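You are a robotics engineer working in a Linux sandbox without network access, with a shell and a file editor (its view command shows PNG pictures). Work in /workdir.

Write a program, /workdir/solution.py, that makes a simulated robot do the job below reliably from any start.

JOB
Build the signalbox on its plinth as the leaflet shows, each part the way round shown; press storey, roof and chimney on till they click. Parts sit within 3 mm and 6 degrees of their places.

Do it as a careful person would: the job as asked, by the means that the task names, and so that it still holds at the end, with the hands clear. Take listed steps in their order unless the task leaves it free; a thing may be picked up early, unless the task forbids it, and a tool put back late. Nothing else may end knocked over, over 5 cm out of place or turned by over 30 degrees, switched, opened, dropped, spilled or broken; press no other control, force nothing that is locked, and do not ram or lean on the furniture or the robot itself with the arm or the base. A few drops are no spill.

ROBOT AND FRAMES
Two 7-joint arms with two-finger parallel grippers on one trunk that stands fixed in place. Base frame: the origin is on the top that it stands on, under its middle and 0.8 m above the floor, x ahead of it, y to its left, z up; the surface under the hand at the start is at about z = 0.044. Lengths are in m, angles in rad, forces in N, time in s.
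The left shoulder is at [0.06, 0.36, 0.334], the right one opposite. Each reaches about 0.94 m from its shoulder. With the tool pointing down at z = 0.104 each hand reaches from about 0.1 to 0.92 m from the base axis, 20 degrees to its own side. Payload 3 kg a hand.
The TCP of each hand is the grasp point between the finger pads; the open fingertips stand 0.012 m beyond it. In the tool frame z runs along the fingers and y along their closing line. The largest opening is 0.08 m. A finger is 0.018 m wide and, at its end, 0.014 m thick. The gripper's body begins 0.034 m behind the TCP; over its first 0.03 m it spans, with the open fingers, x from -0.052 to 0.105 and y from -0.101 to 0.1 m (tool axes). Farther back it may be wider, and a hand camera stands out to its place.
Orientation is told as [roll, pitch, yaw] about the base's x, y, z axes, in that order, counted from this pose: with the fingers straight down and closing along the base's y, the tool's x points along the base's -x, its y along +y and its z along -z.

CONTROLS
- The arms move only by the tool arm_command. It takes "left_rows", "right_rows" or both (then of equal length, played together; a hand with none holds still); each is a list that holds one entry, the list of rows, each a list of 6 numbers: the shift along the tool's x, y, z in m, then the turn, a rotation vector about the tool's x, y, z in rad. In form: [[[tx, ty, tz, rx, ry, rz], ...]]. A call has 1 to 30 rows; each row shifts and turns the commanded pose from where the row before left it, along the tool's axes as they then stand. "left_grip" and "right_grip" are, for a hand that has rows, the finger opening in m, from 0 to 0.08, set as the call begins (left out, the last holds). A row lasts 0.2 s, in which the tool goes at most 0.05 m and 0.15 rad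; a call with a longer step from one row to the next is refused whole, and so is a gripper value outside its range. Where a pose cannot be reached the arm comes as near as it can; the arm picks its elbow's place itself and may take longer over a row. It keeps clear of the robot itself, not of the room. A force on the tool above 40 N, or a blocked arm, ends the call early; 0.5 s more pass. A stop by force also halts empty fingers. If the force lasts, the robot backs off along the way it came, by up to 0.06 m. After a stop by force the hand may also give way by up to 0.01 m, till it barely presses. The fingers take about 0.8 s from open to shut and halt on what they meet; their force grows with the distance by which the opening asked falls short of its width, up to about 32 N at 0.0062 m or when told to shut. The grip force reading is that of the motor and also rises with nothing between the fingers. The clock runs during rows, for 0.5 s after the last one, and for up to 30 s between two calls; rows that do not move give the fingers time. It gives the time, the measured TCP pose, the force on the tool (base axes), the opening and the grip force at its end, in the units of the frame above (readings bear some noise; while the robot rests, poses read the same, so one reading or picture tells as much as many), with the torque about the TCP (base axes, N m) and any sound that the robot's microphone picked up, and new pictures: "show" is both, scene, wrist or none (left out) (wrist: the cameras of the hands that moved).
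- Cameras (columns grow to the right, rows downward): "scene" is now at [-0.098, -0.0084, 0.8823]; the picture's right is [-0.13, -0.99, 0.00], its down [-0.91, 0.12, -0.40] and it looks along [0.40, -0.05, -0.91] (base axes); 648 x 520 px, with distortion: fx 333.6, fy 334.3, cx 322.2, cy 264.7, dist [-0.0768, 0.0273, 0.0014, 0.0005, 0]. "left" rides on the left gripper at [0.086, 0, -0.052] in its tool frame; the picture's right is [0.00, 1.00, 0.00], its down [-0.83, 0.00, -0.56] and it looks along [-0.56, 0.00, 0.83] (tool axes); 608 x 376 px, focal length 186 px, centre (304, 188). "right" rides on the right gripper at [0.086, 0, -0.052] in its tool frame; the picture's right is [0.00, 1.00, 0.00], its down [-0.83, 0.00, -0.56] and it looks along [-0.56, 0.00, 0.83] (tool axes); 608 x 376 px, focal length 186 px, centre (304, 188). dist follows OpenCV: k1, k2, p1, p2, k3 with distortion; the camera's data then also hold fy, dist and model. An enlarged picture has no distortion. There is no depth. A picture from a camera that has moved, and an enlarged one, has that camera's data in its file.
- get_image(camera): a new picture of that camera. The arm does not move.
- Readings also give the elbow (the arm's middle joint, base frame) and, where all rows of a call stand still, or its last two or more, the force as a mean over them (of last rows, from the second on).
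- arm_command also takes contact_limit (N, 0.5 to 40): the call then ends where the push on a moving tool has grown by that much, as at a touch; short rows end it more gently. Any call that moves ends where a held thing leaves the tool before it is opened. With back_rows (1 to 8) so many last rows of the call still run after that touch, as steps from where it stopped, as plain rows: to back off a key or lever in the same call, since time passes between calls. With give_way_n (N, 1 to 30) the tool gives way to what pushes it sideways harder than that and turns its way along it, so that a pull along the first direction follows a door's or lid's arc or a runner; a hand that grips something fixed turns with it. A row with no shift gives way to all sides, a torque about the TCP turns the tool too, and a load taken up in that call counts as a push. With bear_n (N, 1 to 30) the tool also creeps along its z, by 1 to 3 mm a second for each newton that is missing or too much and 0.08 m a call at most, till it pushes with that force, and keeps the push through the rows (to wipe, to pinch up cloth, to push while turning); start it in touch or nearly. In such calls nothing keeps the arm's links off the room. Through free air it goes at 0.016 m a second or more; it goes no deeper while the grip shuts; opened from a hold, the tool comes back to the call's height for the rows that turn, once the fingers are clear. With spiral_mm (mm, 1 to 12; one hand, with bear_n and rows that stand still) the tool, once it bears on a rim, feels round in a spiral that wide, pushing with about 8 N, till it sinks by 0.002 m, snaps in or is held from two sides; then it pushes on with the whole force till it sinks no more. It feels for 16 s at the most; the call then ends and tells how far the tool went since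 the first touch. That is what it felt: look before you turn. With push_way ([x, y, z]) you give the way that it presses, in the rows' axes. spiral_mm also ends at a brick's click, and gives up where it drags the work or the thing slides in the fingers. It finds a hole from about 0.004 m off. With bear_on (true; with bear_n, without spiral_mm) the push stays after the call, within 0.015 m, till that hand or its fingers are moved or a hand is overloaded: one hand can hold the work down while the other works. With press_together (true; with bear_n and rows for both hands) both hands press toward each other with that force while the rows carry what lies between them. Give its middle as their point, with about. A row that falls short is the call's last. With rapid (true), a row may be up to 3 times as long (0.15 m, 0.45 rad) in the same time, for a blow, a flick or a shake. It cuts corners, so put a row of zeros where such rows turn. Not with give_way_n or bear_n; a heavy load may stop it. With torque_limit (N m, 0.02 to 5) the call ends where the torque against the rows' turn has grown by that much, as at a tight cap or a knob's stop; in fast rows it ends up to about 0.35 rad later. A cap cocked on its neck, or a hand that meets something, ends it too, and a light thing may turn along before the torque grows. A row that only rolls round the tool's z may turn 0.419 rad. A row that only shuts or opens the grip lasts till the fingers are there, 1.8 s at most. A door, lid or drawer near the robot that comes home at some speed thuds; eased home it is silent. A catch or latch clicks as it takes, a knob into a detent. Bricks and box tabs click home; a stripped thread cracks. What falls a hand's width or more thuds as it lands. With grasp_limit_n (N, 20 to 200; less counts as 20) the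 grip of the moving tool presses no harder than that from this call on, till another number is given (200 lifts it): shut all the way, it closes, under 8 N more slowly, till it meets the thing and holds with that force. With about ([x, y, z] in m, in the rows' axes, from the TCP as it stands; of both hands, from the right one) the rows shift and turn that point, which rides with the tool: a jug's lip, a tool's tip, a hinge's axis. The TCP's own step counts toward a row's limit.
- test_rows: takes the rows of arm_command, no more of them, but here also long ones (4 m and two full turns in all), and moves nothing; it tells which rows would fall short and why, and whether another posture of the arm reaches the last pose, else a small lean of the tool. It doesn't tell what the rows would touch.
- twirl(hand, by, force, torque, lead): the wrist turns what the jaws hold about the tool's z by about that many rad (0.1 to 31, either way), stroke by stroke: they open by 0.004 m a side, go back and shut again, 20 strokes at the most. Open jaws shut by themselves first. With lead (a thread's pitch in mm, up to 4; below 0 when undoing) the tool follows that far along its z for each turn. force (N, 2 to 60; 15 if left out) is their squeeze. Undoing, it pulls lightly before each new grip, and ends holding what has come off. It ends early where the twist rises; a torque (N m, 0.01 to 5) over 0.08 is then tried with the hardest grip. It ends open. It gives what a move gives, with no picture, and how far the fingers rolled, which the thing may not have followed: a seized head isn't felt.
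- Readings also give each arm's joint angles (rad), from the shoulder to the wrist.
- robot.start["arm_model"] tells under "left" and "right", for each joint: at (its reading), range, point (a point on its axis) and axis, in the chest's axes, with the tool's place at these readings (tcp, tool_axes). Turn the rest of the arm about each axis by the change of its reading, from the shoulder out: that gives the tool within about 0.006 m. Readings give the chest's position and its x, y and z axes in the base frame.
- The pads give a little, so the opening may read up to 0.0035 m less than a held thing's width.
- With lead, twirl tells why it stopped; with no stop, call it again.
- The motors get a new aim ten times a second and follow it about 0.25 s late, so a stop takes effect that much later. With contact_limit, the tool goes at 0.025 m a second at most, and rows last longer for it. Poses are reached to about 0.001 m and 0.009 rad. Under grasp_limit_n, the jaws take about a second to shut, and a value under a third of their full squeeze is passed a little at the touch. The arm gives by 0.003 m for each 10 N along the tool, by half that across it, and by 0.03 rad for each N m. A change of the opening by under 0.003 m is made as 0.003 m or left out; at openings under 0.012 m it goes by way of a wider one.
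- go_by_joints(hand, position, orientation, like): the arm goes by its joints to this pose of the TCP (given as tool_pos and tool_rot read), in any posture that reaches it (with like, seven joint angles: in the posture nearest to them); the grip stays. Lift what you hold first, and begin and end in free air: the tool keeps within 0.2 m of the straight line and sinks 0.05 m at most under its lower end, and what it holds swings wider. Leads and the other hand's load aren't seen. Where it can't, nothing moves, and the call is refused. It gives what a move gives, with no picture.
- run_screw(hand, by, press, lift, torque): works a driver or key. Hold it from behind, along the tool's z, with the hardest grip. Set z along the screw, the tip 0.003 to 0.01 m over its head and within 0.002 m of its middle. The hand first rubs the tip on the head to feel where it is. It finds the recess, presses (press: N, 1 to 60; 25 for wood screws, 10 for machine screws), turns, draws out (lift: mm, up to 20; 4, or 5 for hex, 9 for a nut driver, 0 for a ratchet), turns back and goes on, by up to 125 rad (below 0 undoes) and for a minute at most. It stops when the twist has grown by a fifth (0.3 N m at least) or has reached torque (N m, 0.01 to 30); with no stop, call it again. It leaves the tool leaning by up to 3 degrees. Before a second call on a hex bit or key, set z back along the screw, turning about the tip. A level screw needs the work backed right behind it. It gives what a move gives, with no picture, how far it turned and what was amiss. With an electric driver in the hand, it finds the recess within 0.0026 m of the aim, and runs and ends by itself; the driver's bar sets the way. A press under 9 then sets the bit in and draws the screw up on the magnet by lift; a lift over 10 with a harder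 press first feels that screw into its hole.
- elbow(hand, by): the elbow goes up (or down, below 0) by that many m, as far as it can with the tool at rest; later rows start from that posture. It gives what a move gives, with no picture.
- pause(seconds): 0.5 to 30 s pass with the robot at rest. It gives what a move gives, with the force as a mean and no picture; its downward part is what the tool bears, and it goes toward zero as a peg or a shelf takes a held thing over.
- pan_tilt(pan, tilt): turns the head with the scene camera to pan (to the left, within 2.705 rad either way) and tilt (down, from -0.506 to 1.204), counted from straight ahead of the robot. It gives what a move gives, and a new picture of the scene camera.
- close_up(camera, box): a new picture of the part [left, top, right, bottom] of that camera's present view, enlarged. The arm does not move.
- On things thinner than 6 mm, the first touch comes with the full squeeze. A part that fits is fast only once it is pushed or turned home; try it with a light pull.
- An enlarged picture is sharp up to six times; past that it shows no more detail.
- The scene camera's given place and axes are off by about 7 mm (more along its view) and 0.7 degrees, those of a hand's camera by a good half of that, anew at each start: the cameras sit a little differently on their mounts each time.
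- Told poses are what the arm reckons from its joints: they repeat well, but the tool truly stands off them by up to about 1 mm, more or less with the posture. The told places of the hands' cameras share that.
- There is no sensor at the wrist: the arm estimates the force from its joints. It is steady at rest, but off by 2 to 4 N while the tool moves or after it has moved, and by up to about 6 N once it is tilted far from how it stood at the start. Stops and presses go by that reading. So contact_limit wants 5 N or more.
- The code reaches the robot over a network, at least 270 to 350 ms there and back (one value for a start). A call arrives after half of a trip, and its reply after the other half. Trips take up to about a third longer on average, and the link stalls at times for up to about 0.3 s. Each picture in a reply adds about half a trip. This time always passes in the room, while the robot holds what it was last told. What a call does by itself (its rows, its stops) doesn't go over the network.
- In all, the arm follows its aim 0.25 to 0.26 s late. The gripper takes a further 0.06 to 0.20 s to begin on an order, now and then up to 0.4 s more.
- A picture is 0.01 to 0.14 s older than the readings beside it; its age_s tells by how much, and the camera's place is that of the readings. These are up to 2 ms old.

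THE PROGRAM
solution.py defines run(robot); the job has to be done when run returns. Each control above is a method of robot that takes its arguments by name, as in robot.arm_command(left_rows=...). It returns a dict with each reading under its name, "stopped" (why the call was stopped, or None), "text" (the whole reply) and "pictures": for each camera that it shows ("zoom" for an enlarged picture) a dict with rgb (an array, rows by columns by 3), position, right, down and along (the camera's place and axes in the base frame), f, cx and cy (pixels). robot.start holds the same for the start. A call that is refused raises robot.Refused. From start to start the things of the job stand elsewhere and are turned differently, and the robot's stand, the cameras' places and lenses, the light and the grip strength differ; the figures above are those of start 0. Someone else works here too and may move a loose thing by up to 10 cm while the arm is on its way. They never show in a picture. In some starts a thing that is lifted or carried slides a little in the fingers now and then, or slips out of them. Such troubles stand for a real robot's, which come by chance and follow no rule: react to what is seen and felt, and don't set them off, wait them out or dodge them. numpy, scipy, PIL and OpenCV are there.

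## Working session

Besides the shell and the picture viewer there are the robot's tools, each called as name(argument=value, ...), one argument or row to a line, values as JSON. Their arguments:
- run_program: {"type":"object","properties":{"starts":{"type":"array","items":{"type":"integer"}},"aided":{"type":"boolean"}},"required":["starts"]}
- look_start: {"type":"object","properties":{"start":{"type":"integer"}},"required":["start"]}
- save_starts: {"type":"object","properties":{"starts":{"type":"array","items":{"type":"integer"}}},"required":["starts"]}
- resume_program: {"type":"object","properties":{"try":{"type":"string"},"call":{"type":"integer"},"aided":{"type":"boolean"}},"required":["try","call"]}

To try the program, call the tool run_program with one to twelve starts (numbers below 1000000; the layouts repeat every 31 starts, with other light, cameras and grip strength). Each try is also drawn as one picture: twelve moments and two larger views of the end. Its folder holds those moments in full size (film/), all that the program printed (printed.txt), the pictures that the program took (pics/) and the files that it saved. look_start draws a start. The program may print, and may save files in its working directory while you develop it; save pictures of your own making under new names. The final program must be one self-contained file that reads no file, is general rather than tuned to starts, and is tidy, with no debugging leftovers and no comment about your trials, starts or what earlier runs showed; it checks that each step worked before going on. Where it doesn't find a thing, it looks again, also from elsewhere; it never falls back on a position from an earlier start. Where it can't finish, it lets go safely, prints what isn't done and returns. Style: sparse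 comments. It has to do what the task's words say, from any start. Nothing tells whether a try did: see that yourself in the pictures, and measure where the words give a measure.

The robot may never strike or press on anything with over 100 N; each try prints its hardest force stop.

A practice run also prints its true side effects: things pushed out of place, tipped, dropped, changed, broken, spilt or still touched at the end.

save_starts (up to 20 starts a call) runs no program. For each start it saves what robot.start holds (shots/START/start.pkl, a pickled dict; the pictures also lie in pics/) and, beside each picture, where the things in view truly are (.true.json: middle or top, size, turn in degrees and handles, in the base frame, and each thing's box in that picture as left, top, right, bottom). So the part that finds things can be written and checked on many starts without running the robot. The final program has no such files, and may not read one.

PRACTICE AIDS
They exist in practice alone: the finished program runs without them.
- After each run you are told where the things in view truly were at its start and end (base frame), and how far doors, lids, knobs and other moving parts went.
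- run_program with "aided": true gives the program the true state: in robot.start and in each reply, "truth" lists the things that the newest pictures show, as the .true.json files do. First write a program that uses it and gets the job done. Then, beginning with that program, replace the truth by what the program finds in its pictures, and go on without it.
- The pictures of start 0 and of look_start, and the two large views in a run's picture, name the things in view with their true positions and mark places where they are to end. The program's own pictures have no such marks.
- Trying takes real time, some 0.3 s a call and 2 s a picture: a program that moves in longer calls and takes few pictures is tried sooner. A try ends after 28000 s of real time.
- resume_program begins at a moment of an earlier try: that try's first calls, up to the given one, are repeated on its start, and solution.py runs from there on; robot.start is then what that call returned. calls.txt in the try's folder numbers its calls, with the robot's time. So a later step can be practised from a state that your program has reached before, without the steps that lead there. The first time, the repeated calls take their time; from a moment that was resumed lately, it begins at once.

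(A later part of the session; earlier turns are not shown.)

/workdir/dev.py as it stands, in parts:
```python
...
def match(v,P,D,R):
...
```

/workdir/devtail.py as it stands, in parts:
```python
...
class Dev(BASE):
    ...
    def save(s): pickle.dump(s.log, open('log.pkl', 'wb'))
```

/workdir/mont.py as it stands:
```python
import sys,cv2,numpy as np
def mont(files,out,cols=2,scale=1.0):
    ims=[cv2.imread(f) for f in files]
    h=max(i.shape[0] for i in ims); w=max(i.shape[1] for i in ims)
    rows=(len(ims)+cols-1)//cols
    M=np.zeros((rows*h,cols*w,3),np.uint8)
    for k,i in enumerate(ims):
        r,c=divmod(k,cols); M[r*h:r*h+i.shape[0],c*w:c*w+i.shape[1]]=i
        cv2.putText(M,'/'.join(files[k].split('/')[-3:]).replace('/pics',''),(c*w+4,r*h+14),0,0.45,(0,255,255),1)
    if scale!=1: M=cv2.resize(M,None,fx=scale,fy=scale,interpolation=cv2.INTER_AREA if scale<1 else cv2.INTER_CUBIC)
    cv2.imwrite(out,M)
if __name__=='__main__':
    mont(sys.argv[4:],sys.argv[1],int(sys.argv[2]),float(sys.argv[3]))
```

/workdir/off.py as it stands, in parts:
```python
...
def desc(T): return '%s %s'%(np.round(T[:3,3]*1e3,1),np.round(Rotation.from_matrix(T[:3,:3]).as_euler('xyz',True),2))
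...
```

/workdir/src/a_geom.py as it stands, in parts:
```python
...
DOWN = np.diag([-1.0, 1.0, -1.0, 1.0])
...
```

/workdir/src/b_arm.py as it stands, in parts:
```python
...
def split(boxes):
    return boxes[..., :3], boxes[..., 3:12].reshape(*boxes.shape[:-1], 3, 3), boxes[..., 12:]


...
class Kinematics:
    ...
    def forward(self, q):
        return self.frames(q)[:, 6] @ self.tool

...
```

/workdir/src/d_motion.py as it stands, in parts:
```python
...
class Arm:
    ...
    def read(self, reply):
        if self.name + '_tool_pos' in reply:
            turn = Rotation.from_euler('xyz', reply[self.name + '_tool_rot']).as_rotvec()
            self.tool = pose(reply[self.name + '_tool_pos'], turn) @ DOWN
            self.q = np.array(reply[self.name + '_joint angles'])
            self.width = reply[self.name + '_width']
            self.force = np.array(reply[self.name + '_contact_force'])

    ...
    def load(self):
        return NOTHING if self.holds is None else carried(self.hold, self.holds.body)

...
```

```bash
cd /workdir && cat src/g_grasp.py src/h_build.py devtail.py body.py
```

```text
# ---------------------------------------------------------------- grasps

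PICK_PLAY, SEAT_PLAY = 0.01, 0.006
SKEWS = [(a * DEG, 0, 0) for a in (-15, 15, -30, 30)] + [(0, 0, a * DEG) for a in (-15, 15, -30, 30, -45, 45)]

Grasps = collections.namedtuple('Grasps', 'tool width merit family')


def pad_patches(flat):
    """Places of a finger pad on a face whose points are given in the tool's x and z: TCP, the points touched, depth."""
    low, high = flat[:, 0].min(), flat[:, 0].max()
    middle, spread = (low + high) / 2, (high - low) / 2
    for x in middle + np.linspace(-1, 1, 7 if spread > 0.012 else 3) * max(spread - 0.005, 0.003):
        band = flat[np.abs(flat[:, 0] - x) < 0.009]
        for depth in np.array([2.5, 4, 5.5, 7, 9, 11.5, 14, 18, 24, 32]) * MM:
            tip = band[:, 1].min() + depth
            patch = band[np.abs(band[:, 1] - tip + 0.01) < 0.01]
            if len(patch) > 5:
                yield np.array([x, tip - 0.012]), patch, depth


def grasps_of(part):
    """Tool poses in the part's frame. Those of one family differ only in place."""
    found, family = [], itertools.count()
    for axis, spans, merit in part.faces:
        spans = np.array(spans) * MM
        ticks = [[span.mean()] if k == axis else np.arange(span[0] + MM / 2, span[1], MM) for k, span in enumerate(spans)]
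        face = np.stack(np.meshgrid(*ticks), -1).reshape(-1, 3)
        face = face[point_distance(face, part.body).min(1) < 0]
        width, upright = np.ptp(spans[axis]), pose()
        upright[:3, :3] = np.roll(np.eye(3), axis - 1, axis=0)
        for angle in np.add.outer([0, 90, 180, 270], [-6, 0, 6, 15, 30, 45, 60, 75]).ravel() * DEG:
            turn, kin = upright @ rot_y(angle), (next(family), next(family))
            local = face @ turn[:3, :3]
            for tcp, patch, depth in pad_patches(local[:, ::2]):
                centre = patch.mean(0)
                lever = np.linalg.norm(centre - (part.shape.centre @ turn[:3, :3])[::2])
                value = (merit * min(1, np.sqrt(patch.var(0).sum()) / 0.006) * min(1, depth / 0.009) ** 0.5
                         / (1 + (lever / 0.05) ** 2) / (1 + ((centre[0] - tcp[0]) / 0.008) ** 2))
                tool = turn @ shift(tcp[0], local[0, 1], tcp[1])
                found += [(tool, width, value, kin[0]), (tool @ np.diag([-1, -1, 1, 1]), width, value, kin[1])]
    grasps = Grasps(*map(np.array, zip(*found)))
    free = (hand_room(grasps.tool, grasps.width + 0.001, part.body, False) > 0) & (hand_room(grasps.tool, None, part.body) > 0.004) & (grasps.merit > 0.1)
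    return Grasps(*(field[free] for field in grasps))


def hand_room(tools, openings, boxes, palm=True):
    """The gap between the boxes and the hand at each tool pose; without openings, the fingers are left out."""
    room = np.full(len(tools), 0.012)
    if not len(tools):
        return room
    middle = tools[:, :3, 3].mean(0)
    boxes = boxes[point_distance(middle[None], boxes)[0] < 0.2 + np.linalg.norm(tools[:, :3, 3] - middle, axis=1).max()]
    for opening in [None] if openings is None else np.unique(openings):
        hand = np.vstack([PALM if palm else NOTHING, NOTHING if opening is None else finger_boxes(opening)])
        which = np.flatnonzero(openings == opening) if opening is not None else np.arange(len(tools))
        for batch in np.array_split(which, 1 + len(which) // 500):
            room[batch] = separation(carried(tools[batch], hand), boxes, 0.012)
    return room


def skewed(part, grasps, skew):
    """The grasps with the hand turned askew and opened wider, so that the part comes round as the fingers shut."""
    tools = grasps.tool @ shift(z=0.005) @ pose(turn=skew) @ shift(z=-0.005)
    angle = np.linalg.norm(skew)
    widths = np.round(grasps.width / np.cos(angle) + 0.018 * np.tan(angle), 3)
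    free = (widths < 0.075) & (hand_room(tools, opened(widths, PICK_PLAY), part.body) > 0.0015)
    return Grasps(tools, widths, grasps.merit * free / (1 + grasps.width / 0.02 * angle / 0.3), grasps.family)


def opened(width, play):
    return np.clip(width + play, 0.013, 0.08)


def pushes(tools, opening=0.0):
    """Ways to push with the fingertips, given as their poses in the part's frame."""
    tools = np.array([tool @ shift(z=-0.012) @ rot_z(flip) for tool in tools for flip in (0, np.pi)])
    return Grasps(tools, np.full(len(tools), opening), np.ones(len(tools)), np.arange(len(tools)))


def squared(hold, grasp):
    """A part's pose in the hand, once the pads have turned and centred it as the grasp has it."""
    stray = hold @ grasp
    return shift(stray[0, 3], 0, stray[2, 3]) @ rot_y(turn_of(stray)[1]) @ inv(grasp)


SLIPS = np.array([shift(x * MM, 0, z * MM) @ rot_y(a * DEG) for x in range(-10, 11, 2) for z in range(-6, 17, 2)
                  for a in (-45, -38, -31, -25, -20, -15, -11, -7, -3, 0, 3, 7, 11, 15, 20, 25, 31, 38, 45)])


# ---------------------------------------------------------------- building

Choice = collections.namedtuple('Choice', 'arm posture approach opening grasp width')
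CLICKING = ('storey', 'roof', 'chimney')


def raised(T, height):
    return shift(z=height) @ T


class Builder(Bench):
    def fitness(self, part, grasps, T, play, need, enough, arms=None):
        """How well the arms can take the part at T by each grasp, indexed by arm, copy of the pose and grasp."""
        tools = (part.copies(T)[:, None] @ grasps.tool).reshape(-1, 4, 4)
        openings, merit = np.tile(opened(grasps.width, play), part.turns), np.tile(grasps.merit, part.turns)
        family = (grasps.family + 1000 * np.arange(part.turns)[:, None]).ravel()
        lean = np.arccos(np.clip(-tools[:, 2, 2], -1, 1))
        value = (lean < 100 * DEG) * (merit > 0) / (1 + (lean / 1.1) ** 2)
        for boxes, scale in ((self.ground(), 2.5), (self.things(part), 1)):
            k = np.flatnonzero(value)
            value[k] *= np.clip((scale * hand_room(tools[k], openings[k], boxes) - need) / (enough - need), 0, 1) ** 0.7
        order = np.argsort(value * merit)
        leaders = {family[k]: k for k in order[value[order] > 0]}
        table = np.zeros((2, family.max() + 1))
        for row, arm in zip(table, self.arms):
            if arm in (arms or self.arms):
                row[list(leaders)] = arm.reach(tools[list(leaders.values())], self.scene(part), True)[1]
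        return (np.clip(table[:, family], 0, 0.6) / 0.6 * value).reshape(2, part.turns, -1)

    def seat_of(self, part):
        return self.plinth.pose @ part.seat

    def seatings(self, part, grasps, arms=None):
        """Poses at which the part may be let go over its seat, each with the fitness of the grasps there."""
        heights = (0, 0.006, 0.009, 0.012, 0.015) if part.depth > 0.03 else (0,)
        poses = [raised(self.plinth.pose @ part.set_down, height) for height in heights]
        return [(T, self.fitness(part, grasps, T, SEAT_PLAY, 0.0006, 0.003, arms) * (0.5 - 10 * height if height else 1))
                for T, height in zip(poses, heights)]

    def free_spot(self, part):
        """The place on the board with most room around it that both arms reach."""
        points = apply(self.plinth.pose, lattice((-0.12, 0.25), (-0.16, -0.09), 0.01) + (0, 0, -0.01))
        room = point_distance(points + (0, 0, 0.02), self.things(part)).min(1)
        return points[np.argmax(np.minimum(room, part.shape.radius + 0.07) - 0.05 * np.abs(points[:, 1]))]

    def stages(self, part, grasps):
        """Poses in which the part may be put on the board to be gripped anew, each with the fitness of the grasps there."""
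        lying = max(UPRIGHT + TOPPLED, key=lambda rest: rest[2, :3] @ part.pose[2, :3])
        rests = [lying] + UPRIGHT * (lying is not UPRIGHT[0] and part.stands)
        spot, things = shift(*self.free_spot(part)), self.things(part)
        poses = [spot @ rot_z(yaw) @ resting(part.shape, rest) for rest in rests
                 for yaw in np.arange(0, 2 * np.pi / (part.turns if rest is UPRIGHT[0] else 1), np.pi / 4)]
        return [(T, self.fitness(part, grasps, T, PICK_PLAY, 0.002, 0.007).max(1))
                for T in poses if separation(carried(T[None], part.body), things)[0] > 0.008]

    def entry(self, part, tool):
        """The pose from which the hand goes straight in to the tool pose."""
        backs = np.array([tool @ shift(z=-back) for back in np.arange(0.025, 0.1, 0.005)])
        return backs[np.argmax(np.minimum(separation(carried(backs, hand_boxes(0)), part.boxes()), 0.012))]

    def overhead(self, part, T):
        """How far the part has to rise from T to be clear of what is around it."""
        lifts = np.arange(0.02, 0.12, 0.005)
        room = separation(carried(standing_at(np.outer(lifts, UP)) @ T, part.body), self.scene(part))
        return lifts[np.argmax(np.minimum(room, 0.018) - 0.14 * lifts)]

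    def way_in(self, arm, part, T, grasp, opening, lift):
        """Postures before and above the part at T, if the hand can go straight from one by the grasp to the other."""
        tool, scene, there = T @ grasp, self.scene(part), copy.copy(part)
        there.pose = T
        ends = [self.entry(there, tool), raised(tool, lift)]
        passed = np.array([blend(tool, end, s) for end in ends for s in (0.15, 0.3, 0.6, 1)])
        room = hand_room(passed, np.full(len(passed), opening), scene)
        return arm.reach_around(tool, ends, scene) if room.min() > 0.0005 and room[3] > 0.003 else None

    def destination(self, arm, part, hold, width, may_seat=True):
        """Where a part that is held so can go: its pose there, the posture above it, and whether that is its seat."""
        grasp = Grasps(inv(hold)[None], np.array([width]), np.ones(1), np.zeros(1, int))
        options = [(T, value, True) for T, value in self.seatings(part, grasp, [arm])] if may_seat else []
        options += [(T, 0.6 * worth * self.fitness(part, grasp, T, SEAT_PLAY, 0.001, 0.007, [arm]), False) for T, worth in part.stages]
        ranked = [(value[self.arms.index(arm), k, 0], twin, seat) for T, value, seat in options for k, twin in enumerate(part.copies(T))]
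        for value, T, seat in sorted(ranked, key=lambda option: -option[0]):
            postures = value > 0 and self.way_in(arm, part, T, grasp.tool[0], opened(width, SEAT_PLAY), self.overhead(part, T))
            if postures:
                return T, postures[1], seat
        return None

    def staging_value(self, part, grasps, seat_value):
        """The worth of each grasp for putting the part down and taking it anew, once or twice."""
        stages, onward = self.stages(part, grasps), seat_value
        value = np.zeros_like(seat_value)
        for _ in range(2):
            part.stages = [(T, (fitness * onward * grasps.merit).max()) for T, fitness in stages]
            value = np.max([value] + [0.6 * worth * fitness for (_, worth), (_, fitness) in zip(part.stages, stages)], axis=0)
            onward = np.maximum(seat_value, value)
        return value

    def choose_grasp(self, part):
        grasps, part.stages = grasps_of(part), []
        seat_value = np.max([value.max(1) for _, value in self.seatings(part, grasps)], axis=0)
        ways = [(grasps, self.fitness(part, grasps, part.pose, PICK_PLAY, 0.0015, 0.006) * grasps.merit)]
        choice = self.best_way(part, grasps, ways, seat_value, 0.15 * (seat_value * grasps.merit).max())
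        if choice is None:
            staging = self.staging_value(part, grasps, seat_value)
            choice = self.best_way(part, grasps, ways, np.maximum(seat_value, staging), 0.04 * (staging * grasps.merit).max())
            if choice is None:
                for way in (skewed(part, grasps, skew) for skew in SKEWS):
                    ways.append((way, 0.5 * self.fitness(part, way, part.pose, PICK_PLAY, 0.0015, 0.006) * way.merit))
                choice = self.best_way(part, grasps, ways, np.maximum(seat_value, staging), 0)
        if choice is None:
            raise Trouble('the %s lies where no hand can take it' % part.name)
        return choice

    def best_way(self, part, grasps, ways, onward, least):
        value = np.array([fitness for _, fitness in ways]) * onward[:, None]
        for _ in range(40):
            best = way, side, turn, k = np.unravel_index(value.argmax(), value.shape)
            if value[best] <= least:
                break
            arm, T, approach = self.arms[side], part.copies(part.pose)[turn], ways[way][0]
            opening = opened(approach.width[k], PICK_PLAY)
            postures = self.way_in(arm, part, T, approach.tool[k], opening, self.overhead(part, T))
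            if postures and self.destination(arm, part, inv(grasps.tool[k]), grasps.width[k]):
                self.note('grasp', arm.name, value[best], 'way', way, 'merit', grasps.merit[k], 'onward', onward[side, k], grasps.tool[k] @ DOWN)
                part.pose = T
                return Choice(arm, postures[0], approach.tool[k], opening, grasps.tool[k], grasps.width[k])
            value[way, side, turn, grasps.family == grasps.family[k]] *= 0.7
            value[best] = 0
        return None

    def pick(self, part):
        arm, q, approach, opening, grasp, width = self.choose_grasp(part)
        self.park(arm.other)
        arm.grip(opening)
        self.go(arm, q)
        view = self.snap(arm, part.outline(), 0.015).behind(self.things(part))
        found = fit(part.shape, part.pose, [view], (3, 2, 1.5, 1, 0.6, 0.5), (part.pose, within(1, 0.5)))
        self.note('before grasp', found.share, found.seen, offset(part.pose, found.pose) / np.repeat([MM, DEG], 3))
        if found.share < 0.5 and found.seen > 20:
            raise Trouble('the %s is no longer where it was' % part.name)
        part.pose, start = found.pose, arm.aim
        if arm.move(part.pose @ approach, step=0.004, contact_limit=9):
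            arm.move(start)
            raise Trouble('the fingers met something on the way to the %s' % part.name)
        arm.grip(0)
        self.note('gripped', arm.width / MM, width / MM, arm.force)
        if not max(width - 0.0045, 0.0004) < arm.width < max(width + 0.0015, opening - PICK_PLAY + 0.0015):
            arm.grip(opening)
            arm.move(start)
            raise Trouble('the fingers did not close on the %s' % part.name)
        arm.holds, arm.hold, arm.held_width = part, squared(inv(arm.tool) @ part.pose @ approach @ inv(grasp), grasp), arm.width
        lift = self.overhead(part, part.pose)
        arm.move(raised(arm.aim, 0.012), step=0.004) or arm.move(raised(arm.aim, lift - 0.012), step=0.012)
        self.check_hold(arm)
        return arm, width

    def check_hold(self, arm):
        part = arm.holds
        part.pose = arm.tool @ arm.hold
        if arm.width < max(arm.held_width - 0.003, 0.0004):
            arm.holds = None
            raise Trouble('the %s slipped out of the fingers' % part.name)

    def steady(self, view, base, part):
        """The view, shifted so that the base stands in it just where it is taken to be."""
        found = fit(base.shape, base.pose, [view.behind(self.things(base))], (2.5, 1.5, 1, 0.6, 0.5), (base.pose, within(1.2, 0.2)))
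        self.note('steady', view.arm.name, found.share, found.seen, offset(base.pose, found.pose) / np.repeat([MM, DEG], 3))
        view.drift = base.pose @ inv(found.pose) if found.share > 0.45 else np.eye(4)
        return view.behind(self.things(part))

    def watch(self, arm, part, base, post):
        """Pictures of the part and its base from the working hand and, moved to its post if asked, from the other."""
        points = np.vstack([part.outline(), base.outline()])
        views = [self.snap(arm, points)]
        if post:
            lower = part.outline()[np.argsort(part.outline()[:, 2])[:len(part.shape.corners) * 2 // 3]]
            self.posted = bool(self.move_to_see(arm.other, lower, (0.3, 0.38), (50, 62, 72), self.things(part), views))
        if self.posted:
            views.append(self.snap(arm.other, points))
        return [self.steady(view, base, part) for view in views]

    def gauge(self, arm, views):
        """Measure how the part sits in the hand; gives the pose at which the pictures show it."""
        part, tool = arm.holds, views[0].drift @ arm.tool
        guesses = tool @ SLIPS @ arm.hold
        spread = np.kron(np.eye(2), tool[:3, :3])
        firmness = spread @ within((3, 0.5, 3), (0.25, 4, 0.25)) @ spread.T
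        fits = []
        for T in [tool @ arm.hold] + list(guesses[np.argsort(-likeness(part.shape, guesses, views, 0.002, 200))[:3]]):
            found = fit(part.shape, T, views, (2.5, 1.5, 1, 0.6, 0.5), (T, firmness))
            fits.append((likeness(part.shape, found.pose[None], views, 0.0008, 400)[0] + 0.5 * found.share + 0.02 * (not fits), found))
        found = max(fits, key=lambda pair: pair[0])[1]
        self.note('gauge', found.share, found.seen, offset(arm.hold, inv(tool) @ found.pose) / np.repeat([MM, DEG], 3), [round(f[0], 2) for f in fits])
        if found.share < 0.5:
            return tool @ arm.hold
        arm.hold = inv(tool) @ found.pose
        return found.pose

    def deliver(self, arm, width):
        part = arm.holds
        found = self.destination(arm, part, arm.hold, width)
        if found is None:
            raise Trouble('the %s cannot be set down as it is held' % part.name)
        T, q, seat = found
        self.note('deliver', seat, inv(self.plinth.pose) @ T)
        self.go(arm, q)
        self.check_hold(arm)
        self.posted = False
        if seat:
            self.seat(arm, T)
        else:
            self.gauge(arm, [self.snap(arm, part.outline()).behind(self.things(part))])
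            arm.move(raised(T, 0.004) @ inv(arm.hold), step=0.005, contact_limit=9)
            arm.move(raised(T, -0.001) @ inv(arm.hold), step=0.001, contact_limit=5)
        self.release(arm, width)
        part.pose = T
        if seat:
            self.finish(arm, part)

    def release(self, arm, width):
        part, arm.holds = arm.holds, None
        part.pose = arm.tool @ arm.hold
        arm.grip(opened(width, SEAT_PLAY))
        arm.move(self.entry(part, arm.aim), step=0.008)

    def seat(self, arm, T):
        part, base = arm.holds, self.named[arm.holds.base]
        rim = part.depth - (T[2, 3] - (self.plinth.pose @ part.set_down)[2, 3])
        for attempt in range(4):
            for height in ([rim + 0.007] if attempt == 0 else []) + [None]:
                self.check_hold(arm)
                hold = inv(arm.tool) @ self.gauge(arm, self.watch(arm, part, base, attempt == 0 and height is not None))
                if height:
                    self.note('lower', arm.move(raised(T, height) @ inv(hold), step=0.005, contact_limit=10))
            if self.insert(arm, T @ inv(hold), rim, part.name in CLICKING):
                return
            arm.move(raised(arm.tool, T[2, 3] + rim + 0.007 - (arm.tool @ hold)[2, 3]), step=0.004)
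        raise Trouble('the %s does not go into its place' % part.name)

    def insert(self, arm, goal, rim, clicks):
        """Lower the hand to the goal, feeling for the way in where the part lands on the rim."""
        def height():
            self.note('  at', offset(goal, arm.tool) / np.repeat([MM, DEG], 3), arm.force)
            return arm.tool[2, 3] - goal[2, 3]

        def bear(force, **options):
            arm.move(*[arm.aim] * 6, bear_n=force, push_way=(-arm.aim[2, :3]).tolist(), **options)
            arm.aim = arm.tool.copy()

        arm.move(raised(goal, rim + 0.002), step=0.003)
        height()
        stopped = arm.move(raised(goal, max(rim - 0.005, -0.001)), step=0.001, contact_limit=7)
        if height() > rim - 0.002 and stopped:
            bear(10, spiral_mm=3)
            if height() > rim - 0.002:
                return False
            goal = shift(*(arm.tool - goal)[:2, 3]) @ goal
        if height() > 0.006:
            arm.move(raised(goal, 0.003), step=0.003, contact_limit=10)
            height()
        bear(25 if clicks else 7)
        return height() < 0.0015

    def push(self, part, T, ways, travel, force):
        """Push with the fingertips on the part till it stands at T; it begins that far short of it."""
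        value = self.fitness(part, ways, T, 0, 0.0005, 0.003) / [[[1 + 0.1 * np.abs(arm.q - PARKED).sum() ** -0.5]] for arm in self.arms]
        for side, turn, k in zip(*np.unravel_index(np.argsort(-value, axis=None)[:8], value.shape)):
            arm, goal = self.arms[side], part.copies(T)[turn] @ ways.tool[k]
            short = shift(*(0.004 * unit(travel) + travel))
            postures = value[side, turn, k] > 0 and self.way_in(arm, part, short @ part.copies(T)[turn], ways.tool[k], ways.width[k], 0)
            if postures:
                break
        else:
            raise Trouble('no hand can push on the %s' % part.name)
        self.park(arm.other)
        self.posted = False
        arm.grip(ways.width[k])
        self.go(arm, postures[0])
        start = arm.aim
        arm.move(short @ goal, step=0.005, contact_limit=9) or arm.move(goal, step=0.0015, contact_limit=8)
        self.note('  pushed', offset(goal, arm.tool) / np.repeat([MM, DEG], 3), arm.force)
        arm.move(*[arm.aim] * 8, bear_n=force, push_way=(-unit(travel) @ arm.aim[:3, :3]).tolist())
        self.note('  bore', offset(goal, arm.tool) / np.repeat([MM, DEG], 3), arm.force)
        arm.aim = arm.tool.copy()
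        arm.move(arm.aim @ shift(z=-0.012), start, step=0.008)
        return arm

    def press(self, part, height):
        ways = pushes([shift(*part.top) @ rot_z(yaw) @ DOWN for yaw in ([0] if part.name == 'storey' else np.arange(4) * np.pi / 4)],
                      0.046 if part.name == 'storey' else 0)
        return self.push(part, self.seat_of(part), ways, height * UP, 28 if part.name in CLICKING else 8)

    def slide_in(self, stairs):
        ways = pushes([shift(x, -0.0283, 0.0136) @ rot_x(54 * DEG) @ rot_x(lean * DEG) @ shift(z=9 * MM * abs(np.sin(lean * DEG))) @ DOWN
                       for x in (0.002, 0.006) for lean in (-12, -6, 0, 6, 12)])
        return self.push(stairs, raised(self.seat_of(stairs), 0.003), ways, -STAIRS_SLIDE * self.plinth.pose[:3, 1], 6)

    def misfit(self, arm, part):
        """How far the pictures show the part to be from its seat."""
        seat = self.seat_of(part)
        views = self.watch(arm, part, self.named[part.base], not self.posted)
        guesses = np.array([part.pose] + [raised(seat, height) for height in np.arange(0, min(part.depth, 0.016) + MM, 0.002)])
        poses = climb(part.shape, guesses, views, [0.0015] * 3 + [0.001] * 3, self.random, 300, 20)[0]
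        found = fit(part.shape, poses[0], views, prior=(poses[0], within(2, 2)))
        part.pose = found.pose
        error = min((offset(copy, found.pose) for copy in part.copies(seat)), key=lambda step: np.linalg.norm(step[3:]))
        self.note('misfit', found.share, found.seen, error / np.repeat([MM, DEG], 3))
        if found.share < 0.5:
            raise Trouble('the %s is not seen in its place' % part.name)
        return error * (1, 1, 1, 1, 1, part.turns <= 4)

    def finish(self, arm, part):
        if part.name == 'stairs':
            arm = self.slide_in(part)
            part.pose = self.seat_of(part)
        for attempt in range(3):
            error = self.misfit(arm, part)
            if np.linalg.norm(error[:3]) < 0.0015 and np.linalg.norm(error[3:]) < 2.5 * DEG:
                part.pose, part.fitted = self.seat_of(part), True
                return
            if np.linalg.norm(error[:2]) > 0.002 or attempt == 2:
                break
            arm = self.press(part, max(error[2], 0) + 0.002)
        raise Trouble('the %s does not sit right' % part.name)

    def install(self, part):
        for _ in range(6):
            try:
                self.locate(part)
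                if part.name == 'storey':
                    self.check_door(part)
                self.deliver(*self.pick(part))
                if part.fitted:
                    return
            except Trouble as trouble:
                self.note('TROUBLE', trouble)
                if any(arm.holds for arm in self.arms):
                    raise
        raise Trouble('the %s would not go into its place' % part.name)

    def build(self):
        self.survey()
        for part in self.parts:
            self.install(part)


def run(robot):
    Builder(robot).build()


import pickle, time, traceback
NAMES = {'plinth': 'stone plinth', 'floor': 'plank floor', 'heater': 'black model heater', 'storey': 'glazed storey', 'roof': 'slate roof', 'chimney': 'brick chimney', 'stairs': 'green staircase'}
np.set_printoptions(suppress=True, linewidth=200)
def desc(T): return '%s %s' % (np.round(T[:3, 3] * 1e3, 1), np.round(Rotation.from_matrix(T[:3, :3]).as_euler('xyz', True), 1))
class Dev(BASE):
    def __init__(s, robot):
        s.log = []; s.truth = {}; s.tag = ''; s.t = 0; s.n = 0; s.out = open('notes.txt', 'w', buffering=1); s.raw = open('raw.txt', 'w', buffering=1); s.brief = []
        super().__init__(robot); s.take(robot.start)
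    def take(s, r):
        for t in r.get('truth') or []:
            if 'size' in t: s.truth[t['name']] = t
    def call(s, c, **a):
        try: r = super().call(c, **a)
        except s.robot.Refused as e:
            s.note('REFUSED', c, str(e)[:150]); raise
        s.take(r); s.t = r.get('time_s', s.t); s.n += 1
        if c != 'close_up': print('##', s.n, c, {k: (len(v[0]) if 'rows' in k else v) for k, v in a.items() if k not in ('like', 'orientation')}, '\n', r['text'], file=s.raw)
        extra = {k: v for k, v in r.items() if 'sound' in k or 'hear' in k}
        if r['stopped'] or extra: s.note('stop', c, str(r['stopped'])[:130], extra or '')
        if c == 'close_up': s.pic = r['pictures']['zoom']
        return r
    def snap(s, arm, points, *a, **k):
        v = super().snap(arm, points, *a, **k); v.id = len(s.log)
        s.log.append(dict(tag=s.tag, cam=arm.name, pic=s.pic, hands=v.hands, mount=arm.mount_error.copy(), white=arm.white, TL=s.left.tool, TR=s.right.tool, wl=s.left.width, wr=s.right.width,
                          truth=dict(s.truth), t=s.t, n=s.n, racks=s.racks, holds={a.name: (a.holds.name, a.hold) for a in s.arms if a.holds}, poses={n: (p.pose, p.fitted) for n, p in s.named.items()}))
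        return v
    def word(s, x):
        if isinstance(x, Part):
            t = s.truth.get(NAMES.get(x.name, x.name))
            return '%s %s' % (x.name, desc(x.pose)) + (' off truth %s' % np.round((x.middle() - t['centre']) * 1e3, 1) if t else '')
        return desc(x) if getattr(x, 'shape', 0) == (4, 4) else np.round(x, 2) if isinstance(x, (float, np.floating, np.ndarray)) else x
    def note(s, *w):
        print('[%d %.0fs p%d]' % (s.n, s.t, len(s.log)), *map(s.word, w), file=s.out)
        if w[0] == 'TROUBLE': print('%.0fs' % s.t, w[1])
    def install(s, part):
        s.tag = part.name; s.note('=====', part.name); return super().install(part)
    def save(s): pickle.dump(s.log, open('log.pkl', 'wb'))
def run(robot):
    d = Dev(robot)
    try:
        d.build()
    except Exception:
        print(traceback.format_exc()[-500:])
    finally:
        print('%.0fs cpu %.0f fitted' % (d.t, time.process_time()), sum(p.fitted for p in d.parts)); d.save()
```

```bash
cd /workdir && cat runs/013_start33/notes.txt | sed -n 14,60p; grep -n "^## " runs/013_start33/raw.txt | tail -8; tail -30 runs/013_start33/raw.txt | cut -c1-900
```

```text
[51 106s p21] survey stairs [ 158.4 -226.1   -0.1] [ -1.8  -2.3 -69.9] off truth [-2.1  0.4 -0.2] [0.29 0.16 0.12]
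[51 106s p21] survey chimney [ 253.6 -273.8   21.9] [88.1  4.8 94. ] off truth [0.4 0.7 0.5] [0.47 0.34 0.3 ]
[51 106s p21] survey heater [ 252.  -454.9   14.6] [-2.4  1.6 -0.2] off truth [-0.4  1.   0.3] [0.49 0.48 0.27]
[51 106s p21] survey lever frame [155.2 -42.1   1.4] [  8.6  -7.5 123.3] off truth [ 1.  -0.6  0.1] [0.3  0.28 0.23]
[51 106s p21] ===== long blind wall
[52 123s p21] REFUSED go_by_joints it found no way there; nothing moved
[53 125s p21] REFUSED go_by_joints it found no way there; nothing moved
[60 137s p23] examine long blind wall 0.94 [1.   0.99] [0.48 0.41]
[60 137s p23] found long blind wall [496.6 261.   12.8] [-0.1 -0.8 90.1] off truth [-0.4  0.6 -1.2] [0.72 0.89]
[60 137s p23] grasp left 0.9 way 0 merit 0.9 onward 1.0 [-14.3   0.   39.5] [  0.   0. 180.]
[63 146s p24] before grasp 0.94 204 [ 0.1  -0.45  0.29  0.22 -0.01  0.06]
[65 151s p24] gripped 3.5 4.0 [-0.6  2.3  0. ]
[67 153s p24] deliver True [ 0. 26.  0.] [0. 0. 0.]
[69 160s p24] stop go_by_joints stopped (left hand): the held thing left the tool; the commanded pose is now the measured one 
[69 160s p24] TROUBLE stopped (left hand): the held thing left the tool; the commanded pose is now the measured one
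778:## 61 arm_command {'left_rows': 1, 'left_grip': 0.014} 
802:## 62 go_by_joints {'hand': 'left', 'position': [0.49649492727204625, 0.2454532909969372, 0.09704712089008721]} 
823:## 64 arm_command {'left_rows': 12, 'contact_limit': 9} 
845:## 65 arm_command {'left_rows': 1, 'left_grip': 0.0} 
869:## 66 arm_command {'left_rows': 3} 
891:## 67 arm_command {'left_rows': 2} 
913:## 68 go_by_joints {'hand': 'left', 'position': [0.5665404526822481, 0.10038937368380163, 0.21673394548477481]} 
934:## 69 go_by_joints {'hand': 'left', 'position': [0.4595134933173213, 0.12710246384793394, 0.16888454826187488]} 
right_torque: [0.26, 0.2, 0.0]
right_width: 0.0799
right_gripper_force: 0.1
right_joint angles: [-0.002, -1.051, 0.0, 2.051, 0.002, 2.098, -0.002]
right_elbow: [-0.1731, -0.3601, 0.563]
chest position: [-0.0, 0.0, 0.334]
chest axes: [[1.0, 0.0, 0.0], [0.0, 1.0, 0.0], [0.0, 0.0, 1.0]]
head pan, tilt: [-0.084, 1.126]
## 69 go_by_joints {'hand': 'left', 'position': [0.4595134933173213, 0.12710246384793394, 0.16888454826187488]} 
 time_s: 160.4
left_tool_pos: [0.4707, 0.1271, 0.1748]
left_tool_rot: [0.07, 0.359, 1.503]
left_contact_force: [0.3, 0.8, -0.5]
left_torque: [0.06, 0.03, -0.1]
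left_width: 0.0
left_gripper_force: 25.5
left_joint angles: [1.623, 0.103, -1.171, 2.484, 0.756, 0.691, 1.337]
left_elbow: [0.1319, 0.292, 0.6451]
right_tool_pos: [0.2021, -0.36, 0.6366]
right_tool_rot: [0.001, -0.044, 0.0]
right_contact_force: [-0.6, -0.9, -1.2]
right_torque: [0.08, -0.09, -0.12]
right_width: 0.0799
right_gripper_force: 0.0
right_joint angles: [-0.002, -1.051, 0.0, 2.051, 0.002, 2.098, -0.002]
right_elbow: [-0.1729, -0.3591, 0.5632]
chest position: [-0.0, 0.0, 0.334]
chest axes: [[1.0, 0.0001, 0.0], [-0.0001, 1.0, 0.0], [0.0, 0.0, 1.0]]
head pan, tilt: [-0.084, 1.126]
stopped (left hand): the held thing left the tool; the commanded pose is now the measured one
```

View /workdir/runs/013_start36/film.png

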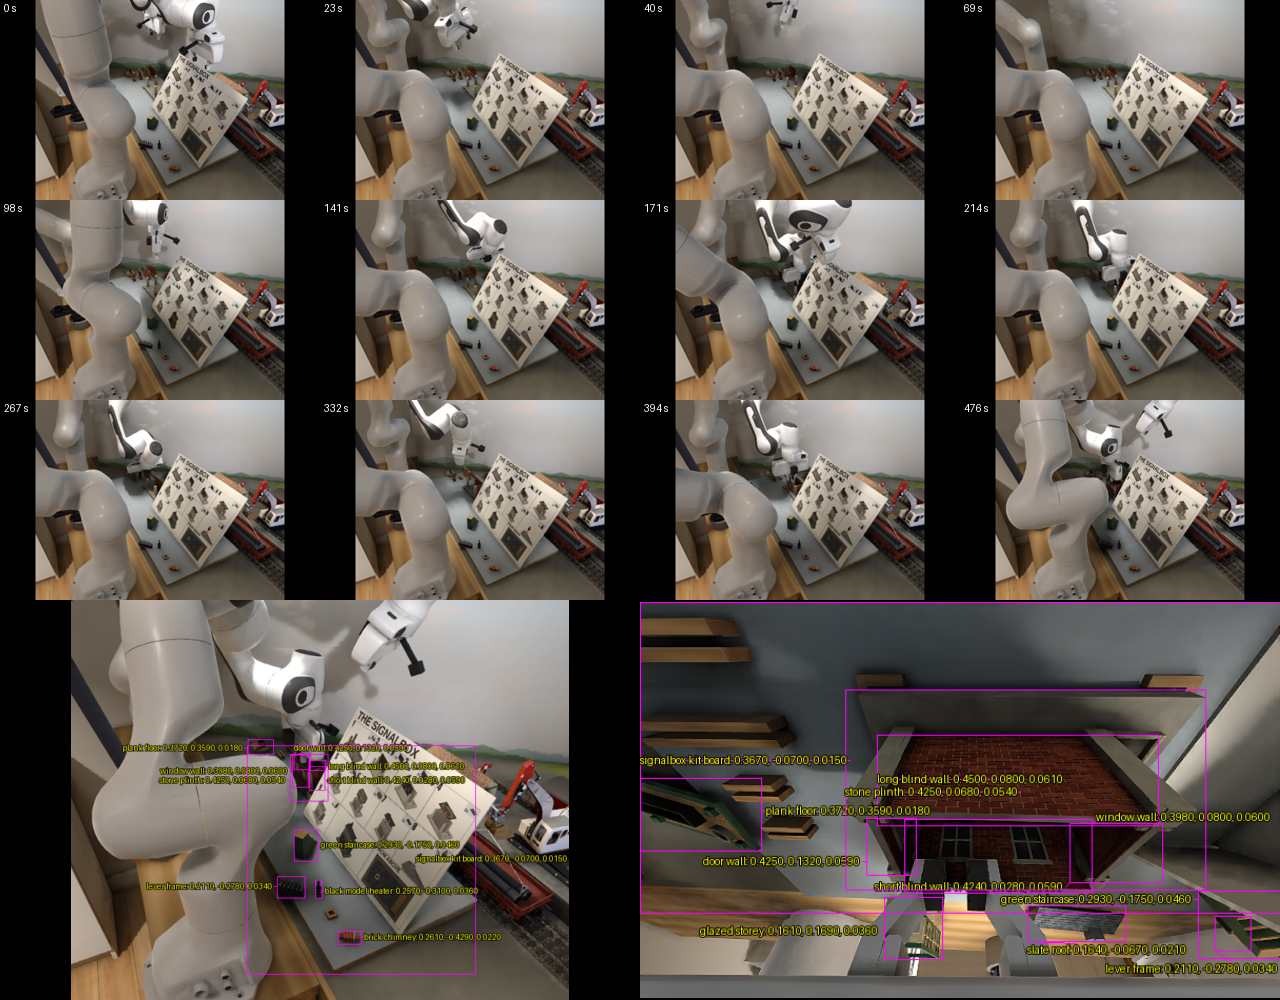

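```bash
cd /workdir && cat > rawq.py <<'EOF'
import sys,re
f,a,b=sys.argv[1],int(sys.argv[2]),int(sys.argv[3])
blocks=open('runs/%s/raw.txt'%f).read().split('## ')[1:]
for B in blocks:
    n=int(B.split()[0])
    if a<=n<=b:
        L=B.strip().split('\n'); head=L[0]
        side='right' if 'right' in head else 'left'
        keep=[l.strip().replace(side+'_','') for l in L[1:] if re.match(r'\s*(time_s|%s_(tool_pos|contact_force|width|gripper_force))'%side,l) or not re.match(r'\s*(left_|right_|chest|head|time_s)',l)]
        print(re.sub(r'(\.\d{3})\d+',r'\1',head),'|',' '.join(keep))
EOF
python3 rawq.py 013_start33 64 69; python3 rawq.py 013_start36 218 226; ls runs/013_start33 runs/013_start33/film
```

```text
64 arm_command {'left_rows': 12, 'contact_limit': 9}  | time_s: 149.3 tool_pos: [0.4971, 0.2453, 0.0527] contact_force: [-0.6, 2.4, -0.1] width: 0.0138 gripper_force: 0.0 left joints allow a turn about the tool's z of: [3.142, -4.189]
65 arm_command {'left_rows': 1, 'left_grip': 0.0}  | time_s: 150.6 tool_pos: [0.4969, 0.2453, 0.0527] contact_force: [-0.6, 2.3, 0.0] width: 0.0035 gripper_force: 32.9 left joints allow a turn about the tool's z of: [3.142, -4.189]
66 arm_command {'left_rows': 3}  | time_s: 152.1 tool_pos: [0.4965, 0.2454, 0.0643] contact_force: [-0.2, 2.2, 0.8] width: 0.0035 gripper_force: 32.3 left joints allow a turn about the tool's z of: [3.142, -4.189]
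67 arm_command {'left_rows': 2}  | time_s: 153.3 tool_pos: [0.4965, 0.2453, 0.0878] contact_force: [0.0, 1.8, 0.0] width: 0.0035 gripper_force: 32.7 left joints allow a turn about the tool's z of: [3.142, -4.189]
68 go_by_joints {'hand': 'left', 'position': [0.566, 0.100, 0.216]}  | time_s: 155.8 tool_pos: [0.5665, 0.1013, 0.2163] contact_force: [0.8, 1.6, 0.2] width: 0.0035 gripper_force: 33.2
69 go_by_joints {'hand': 'left', 'position': [0.459, 0.127, 0.168]}  | time_s: 160.4 tool_pos: [0.4707, 0.1271, 0.1748] contact_force: [0.3, 0.8, -0.5] width: 0.0 gripper_force: 25.5 stopped (left hand): the held thing left the tool; the commanded pose is now the measured one
218 arm_command {'right_rows': 2}  | time_s: 445.4 tool_pos: [0.4314, 0.1316, 0.128] contact_force: [-0.3, -0.7, 0.9] width: 0.0034 gripper_force: 32.0 right joints allow a turn about the tool's z of: [4.887, -1.745]
219 arm_command {'right_rows': 7, 'contact_limit': 7}  | time_s: 447.7 tool_pos: [0.4313, 0.1315, 0.1206] contact_force: [0.1, -0.5, 1.8] width: 0.0034 gripper_force: 32.2 right joints allow a turn about the tool's z of: [4.887, -1.745]
220 arm_command {'right_rows': 18, 'contact_limit': 10}  | time_s: 452.2 tool_pos: [0.4313, 0.1312, 0.0685] contact_force: [-0.2, 0.7, -0.7] width: 0.0034 gripper_force: 31.8 right joints allow a turn about the tool's z of: [4.887, -1.745]
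221 arm_command {'right_rows': 6, 'bear_n': 7, 'push_way': [0.099, -0.001, 0.995]}  | time_s: 454.3 tool_pos: [0.432, 0.1317, 0.0658] contact_force: [-2.9, -3.0, 7.0] width: 0.0036 gripper_force: 32.0 right joints allow a turn about the tool's z of: [4.887, -1.745]
222 arm_command {'right_rows': 1, 'right_grip': 0.013}  | time_s: 456.0 tool_pos: [0.4321, 0.1317, 0.0658] contact_force: [-0.8, -0.2, 0.0] width: 0.0135 gripper_force: 0.2 right joints allow a turn about the tool's z of: [4.887, -1.745]
223 arm_command {'right_rows': 6}  | time_s: 458.1 tool_pos: [0.4358, 0.1309, 0.108] contact_force: [0.1, -1.5, -3.4] width: 0.0135 gripper_force: 0.1 right joints allow a turn about the tool's z of: [4.887, -1.745]
226 go_by_joints {'hand': 'right', 'position': [0.382, 0.075, 0.070]}  | time_s: 475.4 tool_pos: [0.4079, 0.1006, 0.0977] contact_force: [8.3, -0.8, 4.3] width: 0.0122 gripper_force: 0.1 stops so far: 1, the hardest at 49 N stopped (right hand): the force on the tool passed its limit at 49 N (the readings are from after the stop); the commanded pose is now the measured one
runs/013_start33:
calls.txt
film
film.png
log.pkl
notes.txt
pics
printed.txt
raw.txt
solution.py

runs/013_start33/film:
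00_0s.png
01_11s.png
02_23s.png
03_35s.png
04_47s.png
05_64s.png
06_75s.png
07_90s.png
08_106s.png
09_131s.png
10_152s.png
11_161s.png
```

```bash
cd /workdir && cat runs/013_start33/printed.txt | tail -40 | cut -c1-400; python3 mont.py v/f33.png 2 1.0 runs/013_start33/film/10_152s.png runs/013_start33/film/11_161s.png
```

```text
160s stopped (left hand): the held thing left the tool; the commanded pose is now the measured one
^^^^^^^^^^^^^^^^
  File "solution.py", line 1640, in deliver
    self.go(arm, q)
    ~~~~~~~^^^^^^^^
  File "solution.py", line 1148, in go
    arm.travel(q, self.scene(arm.holds))
    ~~~~~~~~~~^^^^^^^^^^^^^^^^^^^^^^^^^^
  File "solution.py", line 859, in travel
    self._swing(a, b)
    ~~~~~~~~~~~^^^^^^
  File "solution.py", line 877, in _swing
    raise Trouble(reply['stopped'])
<run_path>.Trouble: stopped (left hand): the held thing left the tool; the commanded pose is now the measured one

160s cpu 25 fitted 0
```

View /workdir/runs/013_start33/film.png

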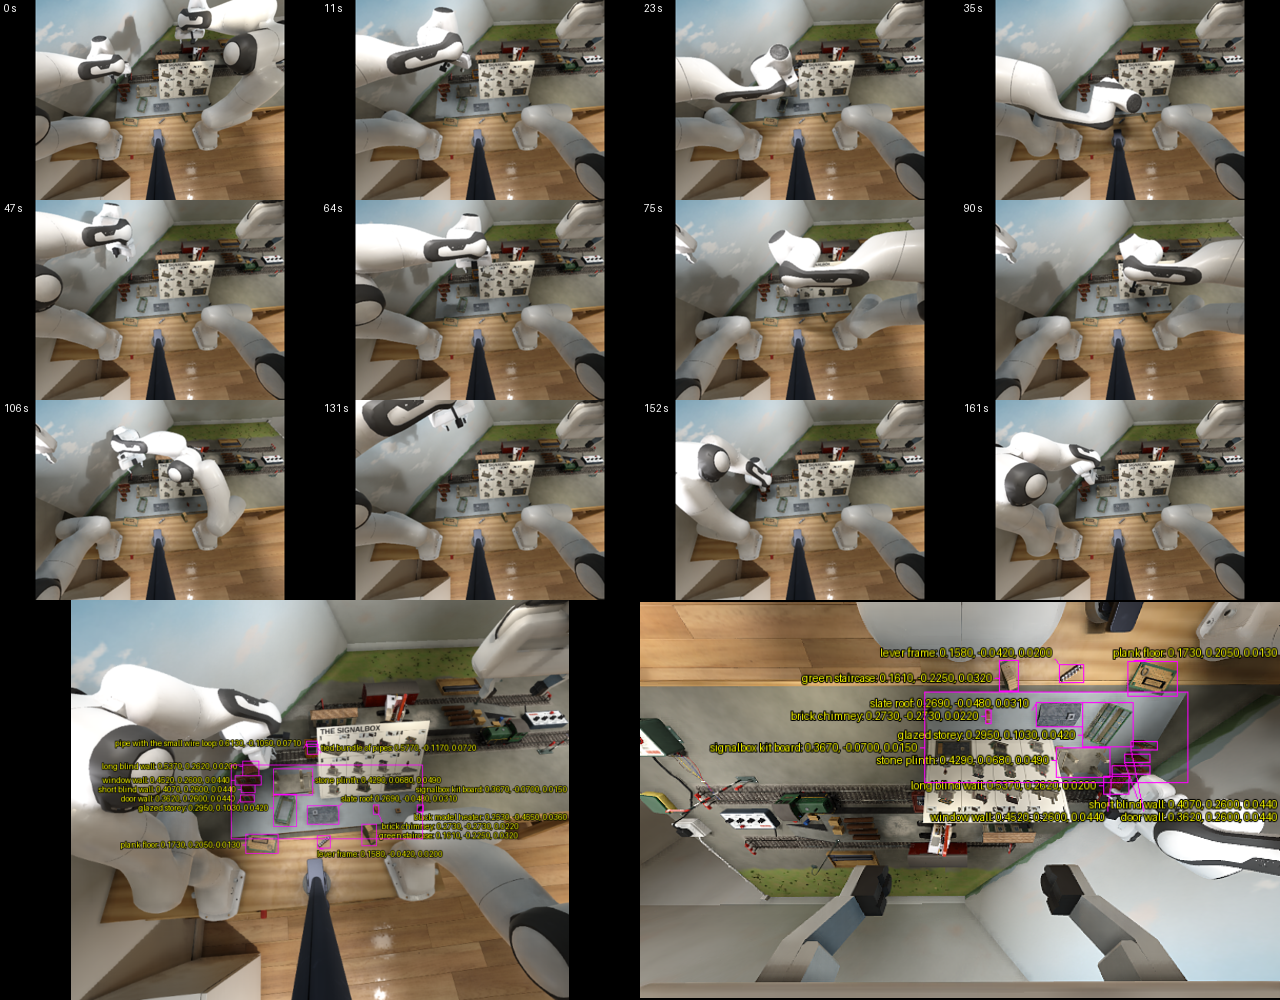

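```bash
cd /workdir && cat off.py; grep -n "left_joint angles" runs/013_start33/raw.txt | tail -3; cat runs/013_start33/calls.txt | tail -4 | cut -c1-400
```

```text
from dev import *
import time,types
exec(open('/workdir/src/d_motion.py').read());exec(open('/workdir/src/f_bench.py').read());exec(open('/workdir/src/g_grasp.py').read());exec(open('/workdir/src/h_build.py').read())
class FakeArm:
    def __init__(s,**k): s.__dict__.update(k)
def mkviews(L,final=True):
    arms={n:FakeArm(name=n,mount_error=np.eye(4),white=np.ones(3,np.float32)) for n in('left','right')}
    vs=[]
    for i,l in enumerate(L):
        a=arms[l['cam']];a.mount_error=l['mount'];a.white=l['white']
        v=View(l['pic'],a,l['hands']);v.tag=l['tag'];v.id=i;v.l=l;vs.append(v)
    return arms,vs
def show(v,items,scale=1.5,crop=True,gain=1.3):
    o=types.SimpleNamespace(rgb=v.rgb,T=v.camera,proj=lambda P:v.project(P)[0])
    im=draw(o,items,scale,crop,gain).copy()
    if im.size: cv2.putText(im,'%d %s'%(v.id,v.arm.name[0]),(3,14),0,0.5,(0,255,255))
    return im
rng=np.random.default_rng(0)
import glob
RUNS=[os.path.basename(r) for r in sorted(glob.glob('/workdir/runs/012_*'))]
B=Builder(types.SimpleNamespace(start=pickle.load(open('/workdir/shots/0/start.pkl','rb'))))
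for a in B.arms: a.q=PARKED;a.tool=a.kin.forward(PARKED)[0]
PT=B.named
NAMES={'plinth': 'stone plinth', 'floor': 'plank floor', 'heater': 'black model heater', 'storey': 'glazed storey', 'roof': 'slate roof', 'chimney': 'brick chimney', 'stairs': 'green staircase'}
def desc(T): return '%s %s'%(np.round(T[:3,3]*1e3,1),np.round(Rotation.from_matrix(T[:3,:3]).as_euler('xyz',True),2))
def tr(L,n): return L[-1]['truth'].get(NAMES.get(n,n))
def prep(run):
    L=load(run);arms,vs=mkviews(L);cal=pickle.load(open('/workdir/cal.pkl','rb'))
    B.plinth.pose=L[-1]['poses']['plinth'][0]
    if run in cal:
        for n,a in arms.items(): a.mount_error=cal[run][0][n]
        B.plinth.pose=cal[run][1]
    for p in B.parts: p.pose=None
    return L,vs
def err(p,T,t):
    d=np.linalg.norm(apply(T,p.shape.centre)-t['centre'])*1e3
    per=360/p.turns;y=(heading(T)/DEG-t['yaw']+per/2)%per-per/2
    return d,y,np.arccos(np.clip(T[2,2],-1,1))/DEG-t['tilt']
def truepose(p,L,views):
    t=tr(L,p.name);c=t['centre'];G=[]
    if t['tilt']>60:
        for r in TOPPLED[:4]:
            for y in np.arange(24)*np.pi/12: G.append(shift(*c)@rot_z(y)@r@shift(*-p.shape.centre))
    else:
        a=t['tilt']*DEG
        for y in np.arange(12)*np.pi/6: G.append(shift(*c)@pose(turn=(a*np.cos(y),a*np.sin(y),0))@rot_z(t['yaw']*DEG)@shift(*-p.shape.centre))
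    G=np.array(G);P,s=climb(p.shape,G,views,[.003]*3,rng,150,20)
    P,s=climb(p.shape,P[:5],views,[.003]*3+[.0015]*5,rng,300)
    return fit(p.shape,P[0],views).pose
def layout(s):
    t=truth(s);w=t['long blind wall']['centre'];K=shift(w[0]-.0678,w[1]-.1797,.024)@rot_z(-np.pi/2);B.plinth.pose=K
    for p in B.parts:
        d=t.get(NAMES.get(p.name,p.name));p.fitted=False
        if d is None: p.pose=shift(.16,.12,0);continue
        y,a=d['yaw']*DEG,d['tilt']*DEG
        if p.name=='chimney': R=rot_z(y)@rot_y(-a)
        elif d['tilt']>60: R=rot_z(y)@(rot_x(a) if p.name=='lever frame' else rot_y(a))
        else:
            k=apply(inv(K),d['centre']);R=(rot_y(-a) if k[1]+.222<k[0]+.251 else rot_x(-a))@rot_z(y)
        p.pose=shift(*d['centre'])@R@shift(*-p.shape.centre)
    B.racks=np.array([solid(np.multiply((-1,1),w.body[0,12]/MM),(side*2.5,side*8),(0,15),w.pose) for w in B.parts[:4] for side in (1,-1)])
899:left_joint angles: [0.183, 0.222, 0.066, 2.552, -0.084, 0.375, -1.246]
921:left_joint angles: [0.522, 0.117, -0.038, 2.375, 0.258, 0.304, -1.328]
942:left_joint angles: [1.623, 0.103, -1.171, 2.484, 0.756, 0.691, 1.337]
66 152.1 s arm_command
67 153.3 s arm_command
68 155.8 s go_by_joints
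69 160.4 s go_by_joints
```

```bash
cd /workdir && cat > t5.py <<'EOF'
from off import *
k=B.left.kin
a=np.array([0.522, 0.117, -0.038, 2.375, 0.258, 0.304, -1.328]);b=np.array([1.623, 0.103, -1.171, 2.484, 0.756, 0.691, 1.337])
for T in k.forward(np.linspace(a,b,8)): print(desc(T@DOWN))
z=np.array([0.183, 0.222, 0.066, 2.552, -0.084, 0.375, -1.246])
for T in k.forward(np.linspace(z,a,4)): print(desc(T@DOWN))
EOF
python3 t5.py; python3 - <<'EOF'
import pickle
L=pickle.load(open('/workdir/runs/013_start33/log.pkl','rb'))
print(L[-1]['truth']['long blind wall'])
EOF
ls runs/013_start33/pics | tail -3
```

```text
[566.5 100.3 217.2] [ 16.41 -12.87 -92.41]
[553.8 109.1 204.8] [  6.29 -16.63 -66.19]
[540.5 116.5 194.8] [ -3.75 -15.04 -39.53]
[526.8 122.3 187.1] [-11.08  -9.   -13.94]
[512.9 126.3 181.4] [-14.24  -0.32  10.38]
[498.9 128.5 177.7] [-12.71   8.96  34.44]
[484.9 128.7 175.6] [-6.41 16.66 59.52]
[471.1 127.  175.1] [ 3.95 20.55 86.11]
[496.8 245.3  88.2] [ -0.09   0.98 -90.06]
[528.5 200.1 126.3] [  5.71  -2.9  -90.24]
[551.9 151.2 169.5] [ 11.22  -7.55 -91.01]
[566.5 100.3 217.2] [ 16.41 -12.87 -92.41]
{'name': 'long blind wall', 'centre': [0.497, 0.26, 0.044], 'size': [0.097, 0.004, 0.06], 'yaw': -90.0, 'tilt': 0, 'foot_top_z': [0.014, 0.074]}
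084_zoom.png
088_zoom.json
088_zoom.png
```

```bash
cd /workdir && python3 - <<'EOF'
from PIL import Image
a=Image.open('runs/013_start33/film/10_152s.png');b=Image.open('runs/013_start33/film/11_161s.png');print(a.size)
f=Image.open('runs/013_start33/film.png');print(f.size)
W=Image.new('RGB',(1500,600))
W.paste(a.crop((150,150,350,350)).resize((600,600),Image.LANCZOS),(0,0));W.paste(b.crop((150,150,350,350)).resize((600,600),Image.LANCZOS),(600,0))
W.paste(f.crop((1080,700,1180,820)).resize((300,360),Image.LANCZOS),(1200,0))
W.save('v/f33.png')
EOF
```

```text
(640, 400)
(1280, 1000)
```

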